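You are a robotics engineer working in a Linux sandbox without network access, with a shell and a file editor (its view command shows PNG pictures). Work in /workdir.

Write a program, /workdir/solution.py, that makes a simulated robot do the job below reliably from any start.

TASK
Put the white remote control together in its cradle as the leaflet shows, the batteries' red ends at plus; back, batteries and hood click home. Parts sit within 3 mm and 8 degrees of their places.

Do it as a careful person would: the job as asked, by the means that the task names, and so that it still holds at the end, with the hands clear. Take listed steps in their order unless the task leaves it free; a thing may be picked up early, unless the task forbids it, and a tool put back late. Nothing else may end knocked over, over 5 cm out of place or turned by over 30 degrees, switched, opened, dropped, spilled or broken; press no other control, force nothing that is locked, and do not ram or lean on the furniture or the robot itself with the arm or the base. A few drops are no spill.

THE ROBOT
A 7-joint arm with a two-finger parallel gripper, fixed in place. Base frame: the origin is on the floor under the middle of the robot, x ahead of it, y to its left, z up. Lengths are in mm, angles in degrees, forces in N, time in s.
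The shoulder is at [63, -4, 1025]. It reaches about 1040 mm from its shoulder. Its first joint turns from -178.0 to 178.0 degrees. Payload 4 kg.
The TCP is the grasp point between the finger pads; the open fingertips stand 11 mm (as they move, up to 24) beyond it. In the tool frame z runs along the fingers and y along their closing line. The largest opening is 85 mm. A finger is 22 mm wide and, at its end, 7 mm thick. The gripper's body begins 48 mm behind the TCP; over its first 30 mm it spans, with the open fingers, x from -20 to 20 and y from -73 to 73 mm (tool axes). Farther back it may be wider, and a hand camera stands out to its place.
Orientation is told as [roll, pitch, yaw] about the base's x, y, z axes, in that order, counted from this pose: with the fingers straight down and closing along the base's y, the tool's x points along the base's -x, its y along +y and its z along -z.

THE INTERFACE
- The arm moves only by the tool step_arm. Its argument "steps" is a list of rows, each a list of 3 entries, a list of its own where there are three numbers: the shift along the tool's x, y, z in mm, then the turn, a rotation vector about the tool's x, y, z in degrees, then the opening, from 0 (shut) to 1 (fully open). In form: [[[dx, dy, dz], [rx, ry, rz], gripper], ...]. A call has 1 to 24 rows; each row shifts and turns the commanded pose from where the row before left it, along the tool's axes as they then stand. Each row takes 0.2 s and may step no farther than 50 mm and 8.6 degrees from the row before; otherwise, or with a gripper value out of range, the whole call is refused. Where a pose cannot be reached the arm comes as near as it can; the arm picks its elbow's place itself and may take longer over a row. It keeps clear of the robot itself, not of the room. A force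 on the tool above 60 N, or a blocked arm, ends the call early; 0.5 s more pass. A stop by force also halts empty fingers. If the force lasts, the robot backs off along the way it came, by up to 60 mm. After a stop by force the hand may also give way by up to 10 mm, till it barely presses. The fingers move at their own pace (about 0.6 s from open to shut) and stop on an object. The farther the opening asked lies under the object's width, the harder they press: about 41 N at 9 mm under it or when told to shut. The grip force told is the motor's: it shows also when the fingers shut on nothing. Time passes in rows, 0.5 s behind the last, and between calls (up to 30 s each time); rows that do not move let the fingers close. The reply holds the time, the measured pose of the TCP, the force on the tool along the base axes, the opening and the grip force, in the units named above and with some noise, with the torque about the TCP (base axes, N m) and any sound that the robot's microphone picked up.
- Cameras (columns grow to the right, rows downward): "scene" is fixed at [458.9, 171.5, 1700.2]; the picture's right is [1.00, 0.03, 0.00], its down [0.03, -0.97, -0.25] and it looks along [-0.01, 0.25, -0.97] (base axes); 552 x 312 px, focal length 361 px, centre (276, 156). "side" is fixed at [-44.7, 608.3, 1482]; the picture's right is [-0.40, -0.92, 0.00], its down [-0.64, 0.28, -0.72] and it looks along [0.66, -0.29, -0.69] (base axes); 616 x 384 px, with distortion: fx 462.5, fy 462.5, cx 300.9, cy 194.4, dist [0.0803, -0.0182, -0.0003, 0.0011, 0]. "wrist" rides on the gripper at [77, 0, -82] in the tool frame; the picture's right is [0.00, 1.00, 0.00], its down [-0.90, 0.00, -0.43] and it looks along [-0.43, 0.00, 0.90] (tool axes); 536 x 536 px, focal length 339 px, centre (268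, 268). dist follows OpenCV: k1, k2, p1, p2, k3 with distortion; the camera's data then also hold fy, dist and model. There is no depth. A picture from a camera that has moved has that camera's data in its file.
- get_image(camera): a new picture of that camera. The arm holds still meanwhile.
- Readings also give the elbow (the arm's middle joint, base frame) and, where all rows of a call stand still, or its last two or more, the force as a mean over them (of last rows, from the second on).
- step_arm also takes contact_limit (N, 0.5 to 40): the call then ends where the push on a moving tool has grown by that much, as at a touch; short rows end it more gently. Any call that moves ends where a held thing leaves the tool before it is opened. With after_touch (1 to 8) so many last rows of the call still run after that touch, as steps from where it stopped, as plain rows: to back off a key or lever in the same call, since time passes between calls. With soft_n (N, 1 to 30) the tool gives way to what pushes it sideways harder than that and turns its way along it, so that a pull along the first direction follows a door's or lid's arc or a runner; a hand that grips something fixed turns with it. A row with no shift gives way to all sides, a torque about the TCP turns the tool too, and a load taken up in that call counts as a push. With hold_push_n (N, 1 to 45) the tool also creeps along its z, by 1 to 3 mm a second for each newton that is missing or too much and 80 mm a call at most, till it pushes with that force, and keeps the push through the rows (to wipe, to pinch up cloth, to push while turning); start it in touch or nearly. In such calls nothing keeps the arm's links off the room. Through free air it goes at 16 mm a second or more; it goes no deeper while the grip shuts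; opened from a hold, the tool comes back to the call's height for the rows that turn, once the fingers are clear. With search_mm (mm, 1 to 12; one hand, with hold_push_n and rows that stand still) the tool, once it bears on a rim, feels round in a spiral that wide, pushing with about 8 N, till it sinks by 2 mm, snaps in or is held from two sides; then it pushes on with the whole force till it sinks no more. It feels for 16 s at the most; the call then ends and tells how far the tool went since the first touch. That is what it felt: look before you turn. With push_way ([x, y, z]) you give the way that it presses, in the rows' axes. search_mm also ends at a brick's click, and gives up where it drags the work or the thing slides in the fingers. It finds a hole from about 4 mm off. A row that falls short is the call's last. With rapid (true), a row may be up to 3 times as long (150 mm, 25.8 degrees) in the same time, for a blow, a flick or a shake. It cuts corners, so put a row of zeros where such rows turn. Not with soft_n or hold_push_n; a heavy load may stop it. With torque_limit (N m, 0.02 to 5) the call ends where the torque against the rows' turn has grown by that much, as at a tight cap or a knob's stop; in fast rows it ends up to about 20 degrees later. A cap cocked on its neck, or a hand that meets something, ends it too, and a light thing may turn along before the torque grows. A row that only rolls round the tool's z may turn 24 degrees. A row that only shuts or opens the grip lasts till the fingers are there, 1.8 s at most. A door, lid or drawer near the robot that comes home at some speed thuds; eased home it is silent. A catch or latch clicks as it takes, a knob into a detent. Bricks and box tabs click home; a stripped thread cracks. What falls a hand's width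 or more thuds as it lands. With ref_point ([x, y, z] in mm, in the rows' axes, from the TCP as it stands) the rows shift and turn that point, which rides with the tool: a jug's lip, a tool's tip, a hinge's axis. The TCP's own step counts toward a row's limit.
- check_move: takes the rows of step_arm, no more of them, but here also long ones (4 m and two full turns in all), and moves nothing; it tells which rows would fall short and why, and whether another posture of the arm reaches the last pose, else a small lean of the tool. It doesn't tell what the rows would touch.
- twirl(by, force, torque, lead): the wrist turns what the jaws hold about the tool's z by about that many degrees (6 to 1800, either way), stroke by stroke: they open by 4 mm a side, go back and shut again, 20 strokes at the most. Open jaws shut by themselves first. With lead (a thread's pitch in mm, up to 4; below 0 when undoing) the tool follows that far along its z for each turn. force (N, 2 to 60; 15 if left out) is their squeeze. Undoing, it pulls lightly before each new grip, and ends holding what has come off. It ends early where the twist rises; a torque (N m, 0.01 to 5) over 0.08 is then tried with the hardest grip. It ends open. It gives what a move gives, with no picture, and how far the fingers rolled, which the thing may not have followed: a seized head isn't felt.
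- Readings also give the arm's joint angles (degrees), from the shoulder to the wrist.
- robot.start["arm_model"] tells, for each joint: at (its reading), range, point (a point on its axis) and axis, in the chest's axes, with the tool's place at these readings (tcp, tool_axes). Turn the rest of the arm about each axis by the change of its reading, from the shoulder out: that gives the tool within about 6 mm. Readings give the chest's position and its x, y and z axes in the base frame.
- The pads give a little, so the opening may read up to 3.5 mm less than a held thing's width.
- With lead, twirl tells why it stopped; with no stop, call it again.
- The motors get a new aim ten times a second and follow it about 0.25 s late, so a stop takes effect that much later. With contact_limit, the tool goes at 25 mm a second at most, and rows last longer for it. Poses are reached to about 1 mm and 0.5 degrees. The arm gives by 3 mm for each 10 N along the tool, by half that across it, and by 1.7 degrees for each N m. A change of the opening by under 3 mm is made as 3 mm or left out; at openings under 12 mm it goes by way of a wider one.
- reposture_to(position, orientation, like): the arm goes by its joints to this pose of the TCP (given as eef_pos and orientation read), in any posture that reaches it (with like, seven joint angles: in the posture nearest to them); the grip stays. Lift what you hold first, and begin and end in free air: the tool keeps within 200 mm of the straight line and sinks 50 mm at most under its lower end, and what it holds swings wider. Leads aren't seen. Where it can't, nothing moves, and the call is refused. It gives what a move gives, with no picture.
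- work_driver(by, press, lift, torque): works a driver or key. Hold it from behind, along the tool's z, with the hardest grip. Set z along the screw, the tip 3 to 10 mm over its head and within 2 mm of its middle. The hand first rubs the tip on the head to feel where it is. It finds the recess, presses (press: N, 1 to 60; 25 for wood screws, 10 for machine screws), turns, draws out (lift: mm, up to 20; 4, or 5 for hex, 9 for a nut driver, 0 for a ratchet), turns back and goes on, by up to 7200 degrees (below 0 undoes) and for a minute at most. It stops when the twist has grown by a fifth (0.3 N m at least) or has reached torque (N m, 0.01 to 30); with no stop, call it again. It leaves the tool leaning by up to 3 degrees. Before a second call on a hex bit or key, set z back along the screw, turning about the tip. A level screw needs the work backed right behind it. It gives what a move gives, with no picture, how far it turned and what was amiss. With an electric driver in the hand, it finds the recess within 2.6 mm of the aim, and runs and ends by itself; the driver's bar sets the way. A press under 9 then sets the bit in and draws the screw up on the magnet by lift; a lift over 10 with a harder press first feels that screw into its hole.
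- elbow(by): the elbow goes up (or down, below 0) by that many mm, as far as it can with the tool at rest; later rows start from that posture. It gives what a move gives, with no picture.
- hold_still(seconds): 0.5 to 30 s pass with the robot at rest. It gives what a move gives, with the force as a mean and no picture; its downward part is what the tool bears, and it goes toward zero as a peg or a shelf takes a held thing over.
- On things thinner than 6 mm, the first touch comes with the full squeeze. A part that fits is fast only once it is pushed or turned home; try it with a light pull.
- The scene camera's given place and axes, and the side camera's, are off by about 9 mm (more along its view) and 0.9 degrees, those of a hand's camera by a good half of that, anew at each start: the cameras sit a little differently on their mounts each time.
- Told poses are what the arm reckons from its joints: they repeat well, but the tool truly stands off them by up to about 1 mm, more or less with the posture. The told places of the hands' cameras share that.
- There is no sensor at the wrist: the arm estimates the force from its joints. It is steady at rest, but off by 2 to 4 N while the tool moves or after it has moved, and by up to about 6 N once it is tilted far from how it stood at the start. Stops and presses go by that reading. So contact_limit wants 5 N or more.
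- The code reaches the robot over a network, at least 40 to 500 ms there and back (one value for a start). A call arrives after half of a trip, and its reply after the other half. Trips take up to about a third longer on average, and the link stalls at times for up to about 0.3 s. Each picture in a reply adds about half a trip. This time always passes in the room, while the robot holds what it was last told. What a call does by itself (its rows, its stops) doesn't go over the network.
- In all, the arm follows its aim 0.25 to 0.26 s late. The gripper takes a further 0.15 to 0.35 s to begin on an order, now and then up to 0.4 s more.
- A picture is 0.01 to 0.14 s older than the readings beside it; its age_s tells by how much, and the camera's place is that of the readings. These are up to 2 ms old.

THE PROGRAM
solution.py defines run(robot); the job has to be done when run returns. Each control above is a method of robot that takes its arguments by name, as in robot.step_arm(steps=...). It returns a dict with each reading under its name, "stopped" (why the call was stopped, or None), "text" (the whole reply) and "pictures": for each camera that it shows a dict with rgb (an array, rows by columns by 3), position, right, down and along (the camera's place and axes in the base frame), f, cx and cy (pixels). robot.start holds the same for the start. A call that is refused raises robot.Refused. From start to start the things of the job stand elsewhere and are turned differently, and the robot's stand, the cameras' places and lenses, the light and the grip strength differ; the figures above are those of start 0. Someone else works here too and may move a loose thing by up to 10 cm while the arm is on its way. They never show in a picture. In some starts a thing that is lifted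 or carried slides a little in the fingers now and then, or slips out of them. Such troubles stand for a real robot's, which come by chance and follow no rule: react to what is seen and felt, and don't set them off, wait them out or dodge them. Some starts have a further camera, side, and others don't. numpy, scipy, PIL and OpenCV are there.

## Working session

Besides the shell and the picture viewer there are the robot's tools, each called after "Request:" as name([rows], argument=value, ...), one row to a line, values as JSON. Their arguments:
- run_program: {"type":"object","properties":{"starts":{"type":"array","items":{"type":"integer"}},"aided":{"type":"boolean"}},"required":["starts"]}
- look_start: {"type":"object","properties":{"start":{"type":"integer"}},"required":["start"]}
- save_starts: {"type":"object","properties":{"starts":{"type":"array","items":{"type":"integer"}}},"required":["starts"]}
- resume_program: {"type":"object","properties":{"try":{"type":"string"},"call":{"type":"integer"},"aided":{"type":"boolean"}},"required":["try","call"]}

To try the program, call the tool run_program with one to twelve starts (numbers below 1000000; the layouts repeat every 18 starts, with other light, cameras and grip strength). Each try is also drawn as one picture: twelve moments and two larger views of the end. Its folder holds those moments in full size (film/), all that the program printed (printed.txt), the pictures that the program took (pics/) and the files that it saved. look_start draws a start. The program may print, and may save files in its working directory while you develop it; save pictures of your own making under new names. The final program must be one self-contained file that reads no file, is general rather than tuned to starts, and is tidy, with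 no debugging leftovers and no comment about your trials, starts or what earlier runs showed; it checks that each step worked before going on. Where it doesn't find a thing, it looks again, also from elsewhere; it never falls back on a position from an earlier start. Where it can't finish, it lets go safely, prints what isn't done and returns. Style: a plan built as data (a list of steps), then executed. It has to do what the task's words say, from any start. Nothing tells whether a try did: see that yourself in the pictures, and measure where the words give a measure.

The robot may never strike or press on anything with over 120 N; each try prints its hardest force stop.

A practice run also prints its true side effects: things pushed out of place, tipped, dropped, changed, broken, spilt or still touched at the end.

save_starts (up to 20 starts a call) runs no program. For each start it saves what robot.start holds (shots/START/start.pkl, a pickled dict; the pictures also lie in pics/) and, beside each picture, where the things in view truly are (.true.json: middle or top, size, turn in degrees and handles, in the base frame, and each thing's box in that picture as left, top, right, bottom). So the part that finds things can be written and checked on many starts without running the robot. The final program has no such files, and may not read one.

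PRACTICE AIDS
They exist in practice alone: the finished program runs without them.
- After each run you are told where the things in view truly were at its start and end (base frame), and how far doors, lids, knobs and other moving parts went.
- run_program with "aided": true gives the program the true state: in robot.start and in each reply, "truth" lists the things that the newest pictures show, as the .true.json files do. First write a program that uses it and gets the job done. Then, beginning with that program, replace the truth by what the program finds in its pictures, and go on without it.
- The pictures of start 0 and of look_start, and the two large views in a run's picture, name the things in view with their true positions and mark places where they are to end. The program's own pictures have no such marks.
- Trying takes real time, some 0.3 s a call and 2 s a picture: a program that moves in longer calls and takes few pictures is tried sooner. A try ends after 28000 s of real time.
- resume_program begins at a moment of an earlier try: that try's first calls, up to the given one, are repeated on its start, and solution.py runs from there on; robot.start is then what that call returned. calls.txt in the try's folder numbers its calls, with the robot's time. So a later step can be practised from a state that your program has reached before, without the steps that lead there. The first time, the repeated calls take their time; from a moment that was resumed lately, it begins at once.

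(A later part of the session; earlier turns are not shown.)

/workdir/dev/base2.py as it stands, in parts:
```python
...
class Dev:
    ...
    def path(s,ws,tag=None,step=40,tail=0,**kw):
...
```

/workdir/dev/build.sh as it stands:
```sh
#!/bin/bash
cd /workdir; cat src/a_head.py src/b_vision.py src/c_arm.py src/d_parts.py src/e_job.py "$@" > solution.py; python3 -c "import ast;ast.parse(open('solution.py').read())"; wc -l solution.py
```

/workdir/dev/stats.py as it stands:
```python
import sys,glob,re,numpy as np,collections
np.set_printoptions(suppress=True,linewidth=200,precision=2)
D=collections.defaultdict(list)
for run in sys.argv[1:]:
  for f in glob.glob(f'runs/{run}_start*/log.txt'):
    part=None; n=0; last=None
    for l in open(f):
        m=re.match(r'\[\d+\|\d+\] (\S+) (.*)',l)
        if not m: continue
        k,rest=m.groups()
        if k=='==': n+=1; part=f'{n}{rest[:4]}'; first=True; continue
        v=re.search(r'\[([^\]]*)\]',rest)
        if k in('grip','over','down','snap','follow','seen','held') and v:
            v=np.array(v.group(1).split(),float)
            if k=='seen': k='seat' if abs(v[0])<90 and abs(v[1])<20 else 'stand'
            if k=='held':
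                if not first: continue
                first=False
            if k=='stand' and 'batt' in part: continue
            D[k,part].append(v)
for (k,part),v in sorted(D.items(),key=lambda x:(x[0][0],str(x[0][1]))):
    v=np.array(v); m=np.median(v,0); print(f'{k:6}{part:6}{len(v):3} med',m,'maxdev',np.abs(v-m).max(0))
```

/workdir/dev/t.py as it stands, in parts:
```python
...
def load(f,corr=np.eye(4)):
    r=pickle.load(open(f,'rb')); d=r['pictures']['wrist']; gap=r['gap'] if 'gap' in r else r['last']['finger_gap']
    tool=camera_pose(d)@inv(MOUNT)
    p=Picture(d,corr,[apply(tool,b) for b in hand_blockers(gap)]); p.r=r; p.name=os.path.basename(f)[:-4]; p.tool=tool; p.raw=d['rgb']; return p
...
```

```bash
cd /workdir && cat dev/debug.py dev/sum.sh dev/resume.py; ls runs | tail -30
```

```text
# ---- development hooks
import pickle as _pk, time as _tm
np.set_printoptions(suppress=True, linewidth=200, precision=2)
_LOG = open('log.txt', 'w')
_J = {}
def note(*a):
    print(f"[{_J.get('n',0)}|{_J.get('t',0):.0f}]", *[f'{x:.2f}' if isinstance(x, float) else x for x in a], file=_LOG, flush=True)
_init, _run = Job.__init__, run
def _init2(self, robot):
    _init(self, robot); _J['job'] = self
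Job.__init__ = _init2
class _Spy:
    def __init__(s, r): s._r = r; s.start = r.start; s.Refused = r.Refused
    def step_arm(s, **k):
        _J['n'] = _J.get('n', 0) + 1
        r = s._r.step_arm(**k); _J['t'] = r['time']
        x = [l[:110] for l in r['text'].splitlines() if not l.startswith(('time','eef','orient','force:','torque:','finger_gap','grip_force','joint','elbow','chest','mean force')) and 'as much as was asked' not in l]
        if x: note('   !', *x, r['force'])
        return r
    def get_image(s, **k):
        _J['n'] = _J.get('n', 0) + 1
        r = s._r.get_image(**k); j = _J['job']
        _pk.dump(dict(pictures=r['pictures'], truth=r.get('truth'), gap=j.arm.gap, tool=j.arm.pose, site=j.site, corr=j.correction, mount=j.mount, grasp=j.grasp, step=len(j.done)), open(f"p{_J['n']:03d}.pkl", 'wb'))
        if r.get('truth') and j.site is not None:
            for t in r['truth']:
                c = apply(inv(j.site), t['centre']); key = (t['name'], c[1] > 0 and 'yellow' in t['name'])
                if abs(c[0]) < 330 and -260 < c[1] < 110 and (key not in _J or norm(_J[key][:3] - c) > 1.5 or abs(_J[key][3] - t['tilt']) > 1.5):
                    _J[key] = np.r_[c, t['tilt']]
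                    if len(j.done) or j.correction[0, 3]: note('      T', t['name'], np.round(c, 1), 'yaw', round(t['yaw'] - numbers(j.site)[3], 1), 'tilt', t['tilt'], np.round(np.array(t['foot_top_z']) - j.site[2, 3], 1))
        return r
def run(robot):
    t0 = _tm.process_time()
    if '_STATE' not in globals(): _pk.dump({k: v for k, v in robot.start.items() if k != 'truth'}, open('start.pkl', 'wb'))
    try: _run(_Spy(robot))
    finally: note('cpu', _tm.process_time() - t0)
#!/bin/bash
# summary of a run: dev/sum.sh 020
cd /workdir/runs
for d in $(ls -d $1_start* | sort -V); do echo "--- $d $(tail -n1 $d/printed.txt | cut -c1-70)"; awk '/== /{p=$3} /TROUBLE|nudged|   !/ && !/heard: snap/{print "  ",p,substr($0,1,130)} /held/{s=$0; gsub(/.*held \[|\].*/,"",s); n=split(s,a," "); if (a[1]^2+a[3]^2>1||a[5]^2>2.3) print "  ",p,substr($0,1,100)}' $d/log.txt; done
"""python3 dev/resume.py RUN PIC snippet.py [opening] -> solution.py that restores the job as at picture PIC"""
import sys,pickle,os,subprocess,numpy as np
run,pic,snip=sys.argv[1:4]
r=pickle.load(open(f'runs/{run}/p{int(pic):03d}.pkl','rb'))
f=f'runs/{run}/start.pkl'
st=pickle.load(open(f if os.path.exists(f) else f"shots/{int(run.split('start')[1])%18}/start.pkl",'rb'))
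L=lambda x: None if x is None else np.asarray(x).tolist()
state=dict(site=L(r['site']),corr=L(r['corr']),mount=L(r['mount']),grasp=L(r['grasp']),step=r['step'],
  model={k:L(v) for k,v in st['arm_model'].items()},chest=L(st['chest position']),opening=float(sys.argv[4]) if len(sys.argv)>4 else None)
code=f'''
_STATE={state!r}
def _run(robot):
    robot.start=dict(robot.start); robot.start['arm_model']=_STATE['model']; robot.start['chest position']=_STATE['chest']
    job=Job.__new__(Job); _J['job']=job; _J['base']=1
    robot.start['pictures']={{'wrist':dict(right=[1,0,0],down=[0,1,0],along=[0,0,1],position=[0,0,0])}}
    _init(job,robot); arm=job.arm
    job.mounts=[np.array(_STATE['mount'])]*9; job.site=np.array(_STATE['site']); job.correction=np.array(_STATE['corr'])
    job.grasp=None if _STATE['grasp'] is None else np.array(_STATE['grasp']); job.done=PLAN[:_STATE['step']]; step=PLAN[min(_STATE['step'],7)]
    if _STATE['opening'] is not None: arm.opening=_STATE['opening']
'''+''.join('    '+l for l in open(snip))
open('/tmp/tail.py','w').write(code); subprocess.run(['dev/build.sh','dev/debug.py','/tmp/tail.py'])
014_start1
014_start4
014_start5
015_start1
015_start5
016_start1
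017_start5
018_start0
018_start10
018_start11
018_start12
018_start13
018_start14
018_start2
018_start3
018_start6
018_start7
018_start8
018_start9
019_start8
020_start0
020_start10
020_start101
020_start13
020_start15
020_start16
020_start17
020_start202
020_start8
020_start9
```

```bash
cd /workdir && dev/sum.sh 020; python3 dev/stats.py 020; ls runs/020_start0 | grep -v pkl; cat runs/020_start0/log.txt | cut -c1-170 | head -130
```

```text
--- 020_start0 The remote control is put together.
--- 020_start8 The remote control is put together.
--- 020_start9 The remote control is put together.
   key [92|118] TROUBLE the fingers met something on their way down
   circuit [168|213] held [-0.12  0.16 -1.78 -0.24 -3.26  0.06] q0.96 q0.50 q0.45
   hood [447|561] held [-1.06 -0.08  0.1  -0.11 -0.43  0.01] q0.94 q0.64 q0.45
--- 020_start10 The remote control is put together.
   rocker [59|86]    ! stopped in row 3: the held thing left the tool; the commanded pose is now the measured one [-1.4, -1.1, -1.0]
   rocker [59|86] TROUBLE the part slipped out of the fingers
--- 020_start13 The remote control is put together.
--- 020_start15 The remote control is put together.
   key [141|227] nudged [-1.  -0.4  0.1] [46.69 -0.03 41.64  0.02  0.    0.  ]
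   battery [395|623] held [-1.04  0.09 -0.02  0.11  0.12  0.  ] q0.91 q0.91 q0.16
--- 020_start16 The remote control is put together.
--- 020_start17 The remote control is put together.
--- 020_start101 The remote control is put together.
--- 020_start202 The remote control is put together.
down  1rock  10 med [-0.17 -0.07  1.25  0.01 -0.73  0.01] maxdev [0.3  0.53 1.   0.14 0.62 0.12]
down  3circ  10 med [ 0.    0.08  4.76  0.04 -3.8  -0.06] maxdev [0.35 0.89 1.37 0.15 0.37 0.16]
down  4wind  10 med [-0.21  0.14  0.36  0.07  0.04  0.  ] maxdev [0.61 0.35 0.7  0.3  0.15 0.1 ]
down  5back  15 med [ 0.03  0.28  1.73 -0.04  0.07 -0.02] maxdev [0.4  1.3  1.39 0.12 0.62 0.28]
down  8hood  10 med [ 0.02  0.69  1.31 -0.01  0.14  0.03] maxdev [0.83 0.67 0.6  0.25 0.35 0.38]
follow1rock  10 med [-0.07  0.34  0.03  0.01] maxdev [0.26 0.32 0.06 0.11]
follow2key   10 med [0.01 0.11 0.04 0.04] maxdev [0.38 0.35 0.06 0.07]
follow3circ  10 med [ 0.01 -0.03  0.02 -0.04] maxdev [0.62 0.84 0.06 0.15]
follow4wind  10 med [0.01 0.06 0.03 0.06] maxdev [0.32 0.34 0.06 0.17]
follow5back  10 med [-0.17 -0.21  0.03 -0.04] maxdev [1.04 0.42 0.08 0.21]
follow6batt  10 med [-0.16  0.1   0.06  0.06] maxdev [0.41 0.71 0.07 0.1 ]
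follow7batt  10 med [ 0.05 -0.39  0.06  0.16] maxdev [0.57 0.48 0.05 0.17]
follow8hood  10 med [ 0.12 -0.24  0.06 -0.04] maxdev [0.37 0.55 0.07 0.24]
grip  1rock  11 med [-0.02 -0.04  0.    0.04  0.04 -0.01] maxdev [0.42 0.71 1.16 0.14 0.31 0.42]
grip  2key   10 med [ 0.11  0.    0.11 -0.01  0.01 -0.07] maxdev [0.35 0.15 0.41 0.23 0.18 0.2 ]
grip  3circ  10 med [ 0.   -0.07  0.04  0.03  0.01  0.03] maxdev [0.4  0.2  1.33 0.14 0.17 0.1 ]
grip  4wind  10 med [ 0.06 -0.04  0.02  0.03  0.02 -0.06] maxdev [0.31 0.29 0.49 0.12 0.3  0.12]
grip  5back  10 med [ 0.04  0.1  -0.11  0.03 -0.03  0.  ] maxdev [0.43 0.5  0.23 0.12 0.16 0.19]
grip  6batt  10 med [ 0.06 -0.1  -0.01 -0.03 -0.04  0.  ] maxdev [0.47 0.63 0.26 0.26 0.15 0.2 ]
grip  7batt  10 med [ 0.05 -0.06 -0.15  0.01 -0.06  0.  ] maxdev [0.27 0.35 0.48 0.12 0.41 0.2 ]
grip  8hood  10 med [-0.08  0.03  0.09  0.04 -0.04 -0.03] maxdev [0.57 0.27 0.88 0.08 0.14 0.17]
held  1rock  10 med [-0.14 -0.01 -0.23  0.   -0.96 -0.01] maxdev [0.48 0.11 0.19 0.   0.24 0.04]
held  2key   10 med [ 0.18 -0.05  0.2  -0.06 -0.15  0.22] maxdev [0.42 0.13 0.38 0.27 0.39 0.47]
held  3circ  10 med [-0.35  0.03  0.36  0.2   0.17 -0.02] maxdev [0.53 0.19 0.34 0.43 0.2  0.15]
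held  5back  10 med [ 0.14  0.01 -0.12  0.03 -0.15 -0.03] maxdev [0.24 0.15 0.38 0.08 0.15 0.12]
held  6batt  10 med [-0.37  0.    0.06  0.14 -0.18  0.  ] maxdev [1.31 0.22 0.18 0.19 0.7  0.  ]
held  7batt  10 med [-0.21 -0.03  0.07  0.14 -0.12  0.  ] maxdev [0.83 0.32 0.2  0.19 0.4  0.  ]
held  8hood  10 med [ 0.23  0.08 -0.22  0.14  0.26 -0.01] maxdev [0.66 0.2  0.26 0.12 0.42 0.07]
over  1rock  10 med [ 0.08  0.04  5.38  0.01 -0.68  0.01] maxdev [0.2  0.36 0.46 0.13 0.68 0.22]
over  2key   10 med [ 0.04  0.08  8.75 -0.04 -0.05  0.15] maxdev [0.34 0.36 1.02 0.34 0.18 0.42]
over  3circ  10 med [ 0.14 -0.05  8.23  0.04 -3.8  -0.06] maxdev [0.14 0.27 0.37 0.15 0.37 0.16]
over  4wind  10 med [-0.07 -0.06  8.16  0.05  0.05  0.  ] maxdev [0.2  0.41 0.39 0.21 0.17 0.1 ]
over  5back  15 med [ 0.02  0.01  6.86 -0.04  0.07  0.03] maxdev [0.27 0.7  0.93 0.12 0.23 0.26]
over  6batt  10 med [ 0.01 -0.13  7.61  0.15 -0.02 -0.1 ] maxdev [0.24 0.4  0.48 0.2  0.25 0.2 ]
over  7batt  10 med [-0.06 -0.01  9.92  0.15  0.06  0.  ] maxdev [0.4  0.2  0.97 0.4  0.47 0.2 ]
over  8hood  10 med [-0.03  0.06  6.62 -0.01  0.14  0.01] maxdev [0.36 0.32 0.38 0.25 0.21 0.38]
seat  1rock  10 med [ -4.87   0.26  16.38 -90.     1.17  -0.6 ] maxdev [0.5  0.54 0.83 0.   0.59 0.76]
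seat  2key   11 med [46.9   0.12 16.46 -0.04  0.   -0.05] maxdev [0.44 1.91 3.79 0.85 0.31 0.46]
seat  3circ  10 med [26.14  0.08 17.89  0.01  0.14 -0.03] maxdev [0.37 0.98 0.37 0.44 0.22 0.89]
seat  4wind  10 med [ 82.47   0.07  25.75 -89.95   0.93  -0.65] maxdev [1.26 0.55 0.41 0.83 1.24 1.87]
seat  5back  10 med [-0.01  0.16 31.37 -0.01  0.2   0.12] maxdev [0.27 0.53 0.23 0.09 0.11 0.23]
seat  6batt  20 med [-57.36  -7.25  26.94  -0.01  -0.04   0.  ] maxdev [0.65 0.95 3.26 0.91 4.56 0.  ]
seat  7batt  20 med [-57.26   6.96  26.67  -0.17  -0.31   0.  ] maxdev [0.36 1.12 3.43 1.63 1.59 0.  ]
seat  8hood  10 med [-60.48   0.31  32.05  -0.27   1.15   0.04] maxdev [0.71 0.23 0.48 0.33 0.61 0.36]
snap  5back  10 med [ 0.13 -0.05  0.24 -0.04  0.1   0.05] maxdev [0.44 0.57 0.35 0.09 0.28 0.24]
snap  8hood  10 med [ 0.1   0.38 -0.08 -0.02  0.28  0.18] maxdev [1.06 0.52 0.9  0.27 0.43 0.23]
stand 1rock  11 med [-209.81 -105.17   14.61  -90.      0.29   -0.06] maxdev [30.75 23.93  8.48  0.    0.68  0.52]
stand 2key   11 med [-125.03 -105.32   14.46    0.      0.03   -0.06] maxdev [0.5  0.46 0.14 0.98 0.21 0.34]
stand 3circ  10 med [-184.84    4.65   13.7     0.06    0.04    0.14] maxdev [0.7  0.92 0.38 0.08 0.17 0.44]
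stand 4wind  10 med [140.03   4.38  19.68 -90.03   0.63  -1.16] maxdev [0.57 1.12 0.45 0.43 1.49 1.09]
stand 5back  10 med [ 124.88 -100.27   20.4     0.      0.22    0.11] maxdev [0.79 1.03 0.28 0.07 0.12 0.27]
stand 8hood  10 med [ -30.34 -104.54   14.5    -0.15    0.18    0.11] maxdev [0.88 0.53 0.46 0.21 0.53 0.62]
calls.txt
film
film.png
log.txt
pics
printed.txt
solution.py
[25|34] cal 7 [555.17 455.98 774.27 -44.9 ] [ 4.38 -6.66 -4.61  0.23  0.05 -0.09] 1.00 0.18
[31|42] cal 7 [555.17 455.98 774.38 -44.9 ] [ 4.38 -6.61 -4.71  0.23  0.05 -0.09] 1.00 0.18
[31|42] == rocker
[34|47]       T round blue rocker [-210.3 -105.1   10.6] yaw -0.10 tilt 0 [ 7.6 13.6]
[34|47]       T black key mat [-125.5 -105.2   10.6] yaw -0.10 tilt 0 [ 7.6 13.6]
[34|47]       T green circuit board [-185.4    5.9   14.6] yaw -0.10 tilt 0 [11.6 17.6]
[34|47]       T red window [139.9   5.3  13.6] yaw -0.10 tilt 0 [ 7.6 19.6]
[34|47]       T back shell [ 124.8 -100.    12.6] yaw -0.10 tilt 0 [ 5.6 19.6]
[34|47]       T yellow battery [204.9 -20.3  10.6] yaw -0.10 tilt 0 [ 5.6 15.6]
[34|47]       T yellow battery [205.   29.2  10.6] yaw -0.10 tilt 0 [ 5.6 15.6]
[34|47]       T white battery hood [ -30.  -104.7    9.6] yaw -0.10 tilt 0 [ 5.6 13.6]
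[34|47]       T front shell [-0.8  0.6 16.6] yaw -0.10 tilt 0 [11.6 21.6]
[34|47]       T thick cradle board [ -0.2 -45.4  -8.4] yaw -0.10 tilt 0 [-34.4  18.6]
[34|47] follow [-0.21  0.52  0.04 -0.01] 1.00
[37|50] cand 0.87@[-215. -108.    5.  -90.] 0.85@[-208. -105.   15.  -90.] 0.81@[-205. -104.   21.  -90.]
[46|62] seen [-209.81 -105.15   14.12  -90.      0.15    0.46] q1.00 q1.00 s1.00
[52|71] grip [-0.04  0.08  0.2   0.11 -0.15  0.04] 32.00
[55|73]       T round blue rocker [-210.1 -105.7   32.6] yaw -0.10 tilt 0 [28.6 35.6]
[55|73] held [ 0.2   0.1  -0.04 -0.   -0.81 -0.03] q1.00 q1.00 q1.00
[58|78]       T round blue rocker [-4.2  0.8 32.6] yaw -7.10 tilt 1 [29.6 36.6]
[58|78] held [-0.23 -0.03 -0.19  0.   -0.31  0.04] q0.92 q0.92 q0.92
[66|86]       T round blue rocker [-4.9  0.1 18.6] yaw -7.10 tilt 1 [14.6 21.6]
[66|86] held [ 0.04  0.   -0.16  0.   -0.99  0.01] q0.81 q0.13 q0.24
[66|86] over [-0.05  0.12  5.23  0.01 -1.07  0.01]
[67|89] down True [ 0.02  0.19  0.93  0.01 -1.07  0.01]
[73|98]       T round blue rocker [-4.9  0.1 12.6] yaw -8.10 tilt 0 [ 9.6 15.6]
[76|102] seen [ -4.82  -0.28  16.78 -90.     1.41  -0.52] q1.00 q1.00 s1.00
[76|102] == key mat
[79|104] follow [-0.11  0.13  0.04  0.1 ] 1.00
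[82|108] cand 0.83@[-127. -106.    7.   -0.] 0.48@[-125. -105.   11. -180.] 0.35@[-140. -106.   10. -178.]
[91|118] seen [-125.03 -105.21   14.43   -0.09   -0.18    0.21] q1.00 q1.00 s0.99
[99|129] grip [ 0.34 -0.14 -0.01  0.   -0.02  0.09] 38.70
[102|132]       T black key mat [-125.3 -105.7   32.6] yaw -0.20 tilt 0 [29.6 35.6]
[102|132] held [-0.14  0.08 -0.09  0.    0.23 -0.14] q1.00 q1.00 q0.14
[105|136]       T black key mat [46.9  0.5 32.6] yaw -0.20 tilt 0 [29.6 35.6]
[105|136] held [ 0.02  0.   -0.   -0.01 -0.01 -0.09] q1.00 q1.00 q0.94
[119|151]       T black key mat [46.9  0.5 21.6] yaw -0.20 tilt 0 [17.6 24.6]
[119|151] held [ 0.    0.   -0.02 -0.   -0.01 -0.07] q1.00 q1.00 q1.00
[119|151] over [ 0.38  0.05  8.52 -0.1   0.03  0.01]
[124|158]       T black key mat [47.6 -0.2 12.6] yaw -0.20 tilt 0 [ 9.6 15.6]
[127|162] seen [47.29 -0.19 16.54 -0.21  0.19  0.06] q1.00 q1.00 s0.73
[127|162] == circuit board
[130|167] follow [ 0.06 -0.02  0.02 -0.15] 1.00
[133|170] cand 0.71@[-185.    4.   11.    0.] 0.49@[-182.    4.   20. -180.] 0.41@[-221.    4.   20.    0.]
[142|181] seen [-184.81    4.66   13.57    0.1    -0.1     0.22] q0.98 q0.98 s0.98
[147|188] grip [-0.4  -0.05  1.38  0.15  0.1   0.07] 38.70
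[150|191]       T green circuit board [-184.4    4.3   36.6] yaw -0.00 tilt 1 [32.6 40.6]
[150|191] held [-0.46  0.04  0.71  0.28  0.37  0.13] q0.89 q0.88 q0.47
[153|195]       T green circuit board [26.3 -0.  36.6] yaw -0.00 tilt 4 [29.6 43.6]
[153|195] held [-0.04  0.    0.21 -0.    0.05  0.08] q0.91 q0.92 q0.48
[160|202]       T green circuit board [26.3 -0.  27.6] yaw -0.00 tilt 4 [20.6 34.6]
[160|202] held [ 0.08 -0.06 -0.03  0.    0.25  0.12] q0.97 q0.47 q0.46
[160|202] over [ 0.14 -0.31  8.29  0.06 -3.64  0.1 ]
[161|205] down True [ 0.35 -0.81  3.59  0.06 -3.64  0.1 ]
[166|212]       T green circuit board [25.6 -0.7 19.6] yaw -0.00 tilt 0 [15.6 22.6]
[166|212]       T front shell [ 0.1 -0.7 16.6] yaw -0.00 tilt 0 [11.6 21.6]
[169|216] seen [26.51 -0.9  17.88 -0.18  0.07  0.67] q0.95 q0.95 s0.95
[169|216] == window
[172|221] follow [ 0.28 -0.27  0.01  0.06] 1.00
[175|224] cand 0.96@[138.   5.  19. -93.] 0.84@[136.   2.  25. -87.] 0.68@[139.   5.  18. -71.]
[181|233] seen [139.91   4.47  20.12 -90.03  -0.06  -1.12] q0.98 q0.99 s0.98
[192|248] grip [0.16 0.2  0.08 0.04 0.06 0.02] 2.30
[195|250]       T red window [139.2   4.3  37.6] yaw -0.10 tilt 1 [31.6 43.6]
[198|253]       T red window [82.6  0.1 37.6] yaw -0.10 tilt 2 [31.6 43.6]
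[209|264]       T red window [82.6  0.1 27.6] yaw -0.10 tilt 1 [21.6 33.6]
[209|264] over [ 0.07 -0.18  8.31  0.01  0.04  0.1 ]
[210|268] down True [-0.42  0.17  0.21  0.01  0.04  0.1 ]
[215|274]       T black key mat [45.8  0.2 12.6] yaw -0.10 tilt 0 [ 9.6 15.6]
[215|274]       T red window [82.6  0.1 19.6] yaw -0.10 tilt 0 [13.6 25.6]
[218|279] seen [ 82.97   0.62  25.34 -90.23   0.81   0.07] q0.93 q0.93 s0.99
[218|279] == back
[221|282] follow [ 0.23  0.19  0.03 -0.04] 0.99
[224|285] cand 0.83@[ 125. -100.   20.   -0.] 0.43@[125. -99.  23. 179.] 0.36@[ 137. -102.   10.  179.]
[230|293] seen [ 124.61 -100.54   20.15    0.07    0.27    0.3 ] q1.00 q1.00 s0.82
[239|306] grip [-0.16  0.06 -0.18  0.08  0.03 -0.1 ] 48.10
[242|308]       T back shell [ 124.7 -100.5   39.6] yaw -0.00 tilt 0 [32.6 47.6]
[242|308] held [-0.11  0.11  0.08  0.09 -0.22 -0.07] q0.91 q0.89 q0.82
[245|312]       T back shell [ 0.3  0.  39.6] yaw -0.00 tilt 0 [32.6 47.6]
[245|312] held [ 0.03 -0.02  0.07 -0.02  0.05 -0.05] q0.94 q0.91 q0.81
[261|330]       T back shell [ 0.3  0.  31.6] yaw -0.00 tilt 0 [23.6 38.6]
[261|330] held [-0.01  0.01 -0.   -0.01 -0.01 -0.04] q0.91 q0.91 q0.82
[261|330] over [ 0.23  0.5   7.79 -0.09  0.09  0.03]
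[262|332] down True [ 0.18  0.1   1.73 -0.09  0.29  0.13]
[272|342]    ! heard: snap [-1.6, -2.3, 24.6]
[274|344] snap True [ 0.16  0.09  0.39  0.01  0.09 -0.17]
[279|350]       T back shell [ 0.3  0.  23.6] yaw -0.00 tilt 0 [16.6 31.6]
[282|355] seen [ 0.13 -0.01 31.5   0.04  0.15  0.11] q1.00 q1.00 s0.83
[282|355] == battery
[285|359] follow [-0.19 -0.03  0.05  0.06] 1.00
[288|362] cand 0.85@[200. -20.  21.  -0.] 0.78@[206.  30.  11.  -0.] 0.55@[200. -20.  22.  13.]
[294|370] seen [204.71 -20.84  11.19  -0.01  -0.76  -0.  ] q0.98 q0.98 s0.98
[306|386] grip [ 0.38 -0.11 -0.27 -0.   -0.04  0.1 ] 9.90
[309|389]       T yellow battery [204.8 -20.8  44.6] yaw -0.10 tilt 1 [39.6 50.6]
[309|389] held [-0.92  0.13  0.05  0.24  0.51  0.  ] q0.81 q0.86 q0.18
[312|394]       T yellow battery [-56.8  -7.6  44.6] yaw -0.10 tilt 1 [39.6 49.6]
[312|394] held [-0.03  0.03  0.13  0.13 -0.14 -0.  ] q0.86 q0.28 q0.16
[318|400]       T yellow battery [-57.5  -6.9  30.6] yaw -0.10 tilt 1 [25.6 36.6]
[318|400] held [-0.02  0.    0.04  0.22 -0.06  0.  ] q0.83 q0.83 q0.16
[318|400] over [-0.    0.02  7.51  0.28 -0.06 -0.  ]
[323|407]       T yellow battery [-57.5  -6.9  29.6] yaw -0.10 tilt 5 [23.6 34.6]
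[326|412] seen [-57.28  -7.06  29.71  -0.29   0.12   0.  ] q0.96 q0.95 s0.99
[329|418] touch 31.12
[332|420]    ! heard: snap [1.3, 1.5, 4.3]
[334|422] snap True 28.52
[338|427]       T round blue rocker [-6.6  0.1 12.6] yaw -9.10 tilt 0 [ 9.6 15.6]
[338|427]       T yellow battery [-57.5  -6.9  23.6] yaw -0.10 tilt 5 [18.6 29.6]
[341|432] seen [-57.43  -6.3   24.53   0.05  -0.06   0.  ] q0.88 q0.88 s0.99
[341|432] == battery
[344|436] follow [-0.42  0.1   0.03  0.02] 1.00
[347|439] cand 0.82@[209.  30.   7.   0.] 0.45@[209.  32.   7. -19.] 0.43@[207.  28.  11.  19.]
[356|451] seen [205.25  28.93  10.88  -0.08  -0.64  -0.  ] q0.96 q0.96 s0.97
[356|451] lean 0 5.00
[366|464] grip [ 0.32 -0.36 -0.34 -0.04 -0.07 -0.1 ] 10.40
[369|467]       T yellow battery [205.4  28.5  44.6] yaw -0.10 tilt 0 [39.6 49.6]
[369|467] held [-0.36  0.12 -0.03  0.14  0.08 -0.  ] q0.88 q0.84 q0.20
[372|472]       T yellow battery [-57.    7.2  45.6] yaw -0.10 tilt 2 [39.6 50.6]
[372|472] held [ 0.08  0.05  0.17  0.   -0.35  0.  ] q0.86 q0.33 q0.86
[386|487]       T yellow battery [-57.    7.2  33.6] yaw -0.10 tilt 3 [28.6 39.6]
[386|487] held [-0.04 -0.03  0.07  0.17 -0.05  0.  ] q0.83 q0.24 q0.18
[386|487] over [ 0.01 -0.06  9.96  0.29 -0.06  0.  ]
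[391|494]       T yellow battery [-57.    7.2  29.6] yaw -0.10 tilt 4 [23.6 34.6]
[394|498] seen [-57.     6.93  29.38  -0.17  -0.28   0.  ] q0.93 q0.94 s0.71
[397|504] touch 32.02
[402|509]    ! heard: snap [0.0, -0.6, 8.2]
[404|511] snap True 28.82
[408|516]       T yellow battery [-57.    5.8  23.6] yaw -0.10 tilt 13 [17.6 29.6]
[411|520] seen [-56.9    5.83  23.95  -0.02  -0.47   0.  ] q0.84 q0.82 s0.99
[411|520] == hood
[414|524] follow [ 0.17 -0.7   0.06  0.2 ] 1.00
[417|528] cand 0.86@[ -30. -104.   17.    0.] 0.45@[-29. -97.  24.  89.] 0.42@[ -29. -108.   22.  -90.]
```

View /workdir/start0/pics/000_scene.png

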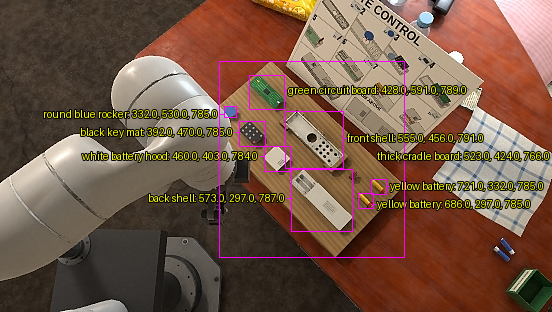

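```bash
cd /workdir && python3 -c "
import json
for t in json.load(open('shots/0/pics/000_scene.true.json')) if isinstance(json.load(open('shots/0/pics/000_scene.true.json')),list) else json.load(open('shots/0/pics/000_scene.true.json')).get('things',[]): print(t)
" | cut -c1-400 | head -20; for d in runs/020_start* runs/018_start*; do echo "$d: $(grep 'T round' $d/log.txt | head -5 | sed 's/.*rocker//; s/tilt.*//' | tr -s ' ' | tr '\n' ' ')"; done
```

```text
{'name': 'round blue rocker', 'centre': [332.0, 530.0, 785.0], 'size': [32.0, 32.0, 7.0], 'yaw': -45.0, 'tilt': 0, 'foot_top_z': [782.0, 788.0], 'box': [224, 106, 236, 117]}
{'name': 'black key mat', 'centre': [392.0, 470.0, 785.0], 'size': [60.0, 39.0, 7.0], 'yaw': -45.0, 'tilt': 0, 'foot_top_z': [782.0, 788.0], 'box': [239, 121, 265, 146]}
{'name': 'green circuit board', 'centre': [428.0, 591.0, 789.0], 'size': [103.0, 39.0, 6.0], 'yaw': -45.0, 'tilt': 0, 'foot_top_z': [786.0, 792.0], 'box': [249, 75, 284, 109]}
{'name': 'red window', 'centre': [658.0, 361.0, 788.0], 'size': [3.0, 26.0, 12.0], 'yaw': -45.0, 'tilt': 0, 'foot_top_z': [782.0, 794.0]}
{'name': 'back shell', 'centre': [573.0, 297.0, 787.0], 'size': [172.0, 48.0, 14.0], 'yaw': -45.0, 'tilt': 0, 'foot_top_z': [780.0, 794.0], 'box': [291, 169, 352, 231]}
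{'name': 'yellow battery', 'centre': [686.0, 297.0, 785.0], 'size': [44.0, 10.0, 10.0], 'yaw': -45.0, 'tilt': 0, 'foot_top_z': [780.0, 790.0], 'box': [358, 193, 373, 208]}
{'name': 'yellow battery', 'centre': [721.0, 332.0, 785.0], 'size': [44.0, 10.0, 10.0], 'yaw': -45.0, 'tilt': 0, 'foot_top_z': [780.0, 790.0], 'box': [371, 179, 386, 194]}
{'name': 'white battery hood', 'centre': [460.0, 403.0, 784.0], 'size': [52.0, 48.0, 8.0], 'yaw': -45.0, 'tilt': 0, 'foot_top_z': [780.0, 788.0], 'box': [264, 146, 290, 171]}
{'name': 'thick cradle board', 'centre': [523.0, 424.0, 766.0], 'size': [500.0, 260.0, 53.0], 'yaw': -45.0, 'tilt': 0, 'foot_top_z': [740.0, 793.0], 'box': [219, 61, 404, 257]}
{'name': 'front shell', 'centre': [555.0, 456.0, 791.0], 'size': [172.0, 48.0, 10.0], 'yaw': -45.0, 'tilt': 0, 'foot_top_z': [786.0, 796.0], 'box': [285, 111, 343, 168]}
runs/020_start0:  [-210.3 -105.1 10.6] yaw -0.10   [-210.1 -105.7 32.6] yaw -0.10   [-4.2 0.8 32.6] yaw -7.10   [-4.9 0.1 18.6] yaw -7.10   [-4.9 0.1 12.6] yaw -8.10  
runs/020_start10:  [-209.3 -105.6 9.9] yaw -0.10   [-210.2 -104.8 29.9] yaw -0.10   [-178.5 -129.6 1.9] yaw -88.10   [-177.8 -128.9 32.9] yaw -88.10   [-3.6 -0.6 30.9] yaw -88.10  
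runs/020_start101:  [-209.6 -106.2 9.7] yaw 0.20   [-208.6 -105.7 31.7] yaw 0.10   [-5.2 -0.5 31.7] yaw 0.10   [-5.2 -0.5 16.7] yaw 0.10   [-5.2 -0.5 11.7] yaw 0.10  
runs/020_start13:  [-210.1 -105. 10.4] yaw 0.00   [-209.7 -105.7 31.4] yaw 0.10   [-5.5 0. 32.4] yaw 0.10   [-4.8 -0.7 18.4] yaw 0.10   [-5.5 0. 12.4] yaw 0.10  
runs/020_start15:  [-210.4 -104.6 10.8] yaw 0.00   [-210.1 -106.4 32.8] yaw 0.00   [-5.8 0.5 32.8] yaw 0.00   [-5.8 0.5 18.8] yaw 0.00   [-5.8 0.5 19.8] yaw 0.00  
runs/020_start16:  [-209.4 -105.1 10.4] yaw 0.10   [-209.4 -105.4 32.4] yaw 0.10   [-6. 1.1 33.4] yaw 0.10   [-4.5 -0.3 18.4] yaw 0.10   [-5.3 0.4 12.4] yaw 0.10  
runs/020_start17:  [-209.6 -104.8 10.7] yaw -0.10   [-209.6 -104.6 32.7] yaw -0.10   [-5. 0.3 32.7] yaw -0.10   [-5. 0.3 17.7] yaw -0.10   [-5. 0.3 12.7] yaw -0.10  
runs/020_start202:  [-209.9 -104.3 10.4] yaw -0.10   [-210.8 -105.1 32.4] yaw -0.20   [-4.7 1.1 32.4] yaw -0.20   [-4.7 1.1 18.4] yaw -0.20   [-4.7 1.1 12.4] yaw -0.20  
runs/020_start8:  [-209.8 -104.8 10.8] yaw -0.10   [-210.6 -106. 32.8] yaw -0.10   [-4.7 0.4 33.8] yaw -0.10   [-4.7 0.4 18.8] yaw -0.10   [-4.7 0.4 12.8] yaw -0.10  
runs/020_start9:  [-210.2 -105.3 10.6] yaw -0.10   [-210.2 -105.8 31.6] yaw -0.00   [-5.8 0.9 31.6] yaw -13.00   [-5.1 0.2 17.6] yaw -13.00   [-5.1 0.2 12.6] yaw -12.00  
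runs/018_start0: 
runs/018_start10:  [-209.1 -106.3 9.7] yaw 0.10   [-208.9 -106.5 30.7] yaw 0.00   [-3.9 -0.3 31.7] yaw 0.00   [-3.9 -0.3 17.7] yaw 0.00   [-4.6 0.4 11.7] yaw 0.00  
runs/018_start11:  [-210.7 -106.5 10. ] yaw 0.10   [-210.5 -107. 32. ] yaw 0.10   [-5. -1.2 32. ] yaw 0.10   [-6.4 -1.2 18. ] yaw 0.10   [-5.7 -0.5 12. ] yaw 0.10  
runs/018_start12:  [-209.8 -104.1 10.5] yaw -0.00   [-209.7 -104.2 31.5] yaw 0.00   [-4. -0.2 32.5] yaw 0.00   [-4.7 0.5 18.5] yaw 0.00   [-4.7 0.5 12.5] yaw 0.00  
runs/018_start13:  [-210.1 -104.7 10.4] yaw -0.00   [-209.8 -105.2 32.4] yaw -0.00   [-4. 0.1 32.4] yaw -0.00   [-5.5 0.1 19.4] yaw -0.00   [-4.7 0.8 18.4] yaw -0.00  
runs/018_start14:  [-210.6 -105.6 9.9] yaw -0.10   [-210.7 -107.2 31.9] yaw -0.10   [-5.5 -1.4 31.9] yaw -0.10   [-5.5 0. 18.9] yaw -0.10   [-4.8 -0.7 11.9] yaw -0.10  
runs/018_start2:  [-210.4 -105.2 10.5] yaw -0.10   [-210.4 -105.2 32.5] yaw -0.10   [-4.5 -0.1 31.5] yaw -0.10   [-5.9 -0.1 18.5] yaw -0.10   [-5.9 -0.1 12.5] yaw -0.10  
runs/018_start3:  [-209.3 -105.9 10.3] yaw -0.10   [-209.9 -105.6 32.3] yaw -0.10   [-4.6 -1.4 31.3] yaw -0.10   [-3.9 -0.7 18.3] yaw -0.10   [-4.6 -0. 12.3] yaw -0.10  
runs/018_start6:  [-209.9 -104.9 32.2] yaw -0.10   [-4.6 -0.7 32.2] yaw -0.10   [-5.3 0. 18.2] yaw -0.10   [-5.3 0. 12.2] yaw -0.10  
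runs/018_start7:  [-209.6 -104.8 10.6] yaw 0.10   [-209.6 -106.5 32.6] yaw 0.10   [-4.8 -0. 32.6] yaw 0.10   [-4.8 -0. 18.6] yaw 0.10   [-4.8 -0. 12.6] yaw 0.10  
runs/018_start8:  [-209.4 -105.6 10.9] yaw 0.10   [-209.5 -105.4 32.9] yaw 0.20   [-4.7 -0.1 31.9] yaw 0.20   [-4.7 -0.1 18.9] yaw 0.20   [-4.7 -0.1 12.9] yaw 0.20  
runs/018_start9:  [-210.1 -105.2 10.7] yaw -0.10   [-210.7 -104.7 32.7] yaw -0.10   [-5.5 -0.3 33.7] yaw -0.10   [-5.5 -0.3 17.7] yaw -0.10   [-4.8 0.4 12.7] yaw -0.10  
```

```bash
cd /workdir && sed -n 45,75p runs/020_start0/calls.txt | cut -c1-260; ls runs/020_start0/pics | head -20
```

```text
45 62.2 s step_arm
46 62.4 s get_image
47 64.2 s step_arm
48 65.1 s step_arm
49 67.4 s step_arm
50 68.5 s step_arm
51 69.7 s step_arm
52 71.2 s step_arm
53 72.3 s step_arm
54 73.4 s step_arm
55 73.6 s get_image
56 76.9 s step_arm
57 78.0 s step_arm
58 78.2 s get_image
59 79.7 s step_arm
60 80.8 s step_arm
61 81.9 s step_arm
62 83.0 s step_arm
63 84.1 s step_arm
64 85.3 s step_arm
65 86.4 s step_arm
66 86.6 s get_image
67 89.2 s step_arm
68 90.5 s step_arm
69 91.8 s step_arm
70 93.5 s step_arm
71 96.4 s step_arm
72 97.5 s step_arm
73 97.7 s get_image
74 100.7 s step_arm
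75 101.8 s step_arm
000_scene.json
000_scene.png
000_side.json
000_side.png
000_wrist.json
000_wrist.png
001_scene.json
001_scene.png
005_wrist.json
005_wrist.png
008_wrist.json
008_wrist.png
012_wrist.json
012_wrist.png
016_wrist.json
016_wrist.png
019_wrist.json
019_wrist.png
023_wrist.json
023_wrist.png
```

```bash
cd /workdir && cat dev/mont.py; ls runs/020_start9/pics | grep png | head -30 | tr '\n' ' '; python3 - <<'E'
from PIL import Image
import glob
fs=['runs/020_start0/pics/043_wrist.png','runs/020_start0/pics/046_wrist.png','runs/020_start0/pics/055_wrist.png','runs/020_start0/pics/076_wrist.png']
import os
print([os.path.exists(f) for f in fs]); print(sorted(glob.glob('runs/020_start0/pics/0[4-7]*png')))
E
```

```text
import sys,pickle,numpy as np,cv2
def load(f):
    if f.endswith('.pkl'):
        r=pickle.load(open(f,'rb')); return list(r['pictures'].values())[0]['rgb'][:,:,::-1].copy()
    return cv2.imread(f)
def mont(out,files,cols=3,scale=1.0,crop=None):
    ims=[]
    for f in files:
        im=load(f)
        if crop: im=im[crop[1]:crop[3],crop[0]:crop[2]]
        im=cv2.resize(im,None,fx=scale,fy=scale,interpolation=cv2.INTER_CUBIC)
        cv2.putText(im,f.split('/')[-1],(4,14),0,.5,(0,255,255),1); ims.append(im)
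    h=max(i.shape[0] for i in ims);w=max(i.shape[1] for i in ims)
    M=np.zeros((h*((len(ims)+cols-1)//cols),w*min(cols,len(ims)),3),np.uint8)
    for k,i in enumerate(ims): M[k//cols*h:k//cols*h+i.shape[0],k%cols*w:k%cols*w+i.shape[1]]=i
    cv2.imwrite(out,M)
if __name__=='__main__':
    a=sys.argv; crop=None if a[4]=='-' else [int(x) for x in a[4].split(',')]
    mont(a[1],a[5:],int(a[2]),float(a[3]),crop)
000_scene.png 000_side.png 000_wrist.png 001_scene.png 005_wrist.png 008_wrist.png 012_wrist.png 016_wrist.png 019_wrist.png 023_wrist.png 026_wrist.png 030_wrist.png 040_wrist.png 043_wrist.png 048_wrist.png 053_wrist.png 066_wrist.png 070_wrist.png 078_wrist.png 087_wrist.png 091_wrist.png 094_wrist.png 098_wrist.png 102_wrist.png 107_wrist.png 117_wrist.png 121_wrist.png 127_wrist.png 149_wrist.png 152_wrist.png [False, False, True, False]
['runs/020_start0/pics/041_wrist.png', 'runs/020_start0/pics/044_wrist.png', 'runs/020_start0/pics/049_wrist.png', 'runs/020_start0/pics/055_wrist.png', 'runs/020_start0/pics/066_wrist.png', 'runs/020_start0/pics/069_wrist.png', 'runs/020_start0/pics/079_wrist.png']
```

```bash
cd /workdir && python3 dev/mont.py /tmp/m.png 3 2.2 168,130,368,330 runs/020_start0/p043.pkl runs/020_start0/p046.pkl runs/020_start0/p076.pkl 2>&1 || ls runs/020_start0/*.pkl | head -20
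```

```text
Traceback (most recent call last):
  File "/workdir/dev/mont.py", line 19, in <module>
    mont(a[1],a[5:],int(a[2]),float(a[3]),crop)
    ~~~~^^^^^^^^^^^^^^^^^^^^^^^^^^^^^^^^^^^^^^^
  File "/workdir/dev/mont.py", line 9, in mont
    im=load(f)
  File "/workdir/dev/mont.py", line 4, in load
    r=pickle.load(open(f,'rb')); return list(r['pictures'].values())[0]['rgb'][:,:,::-1].copy()
                  ~~~~^^^^^^^^
FileNotFoundError: [Errno 2] No such file or directory: 'runs/020_start0/p043.pkl'
runs/020_start0/p001.pkl
runs/020_start0/p004.pkl
runs/020_start0/p007.pkl
runs/020_start0/p010.pkl
runs/020_start0/p013.pkl
runs/020_start0/p016.pkl
runs/020_start0/p019.pkl
runs/020_start0/p022.pkl
runs/020_start0/p025.pkl
runs/020_start0/p034.pkl
runs/020_start0/p037.pkl
runs/020_start0/p041.pkl
runs/020_start0/p046.pkl
runs/020_start0/p055.pkl
runs/020_start0/p058.pkl
runs/020_start0/p066.pkl
runs/020_start0/p073.pkl
runs/020_start0/p076.pkl
runs/020_start0/p079.pkl
runs/020_start0/p082.pkl
```

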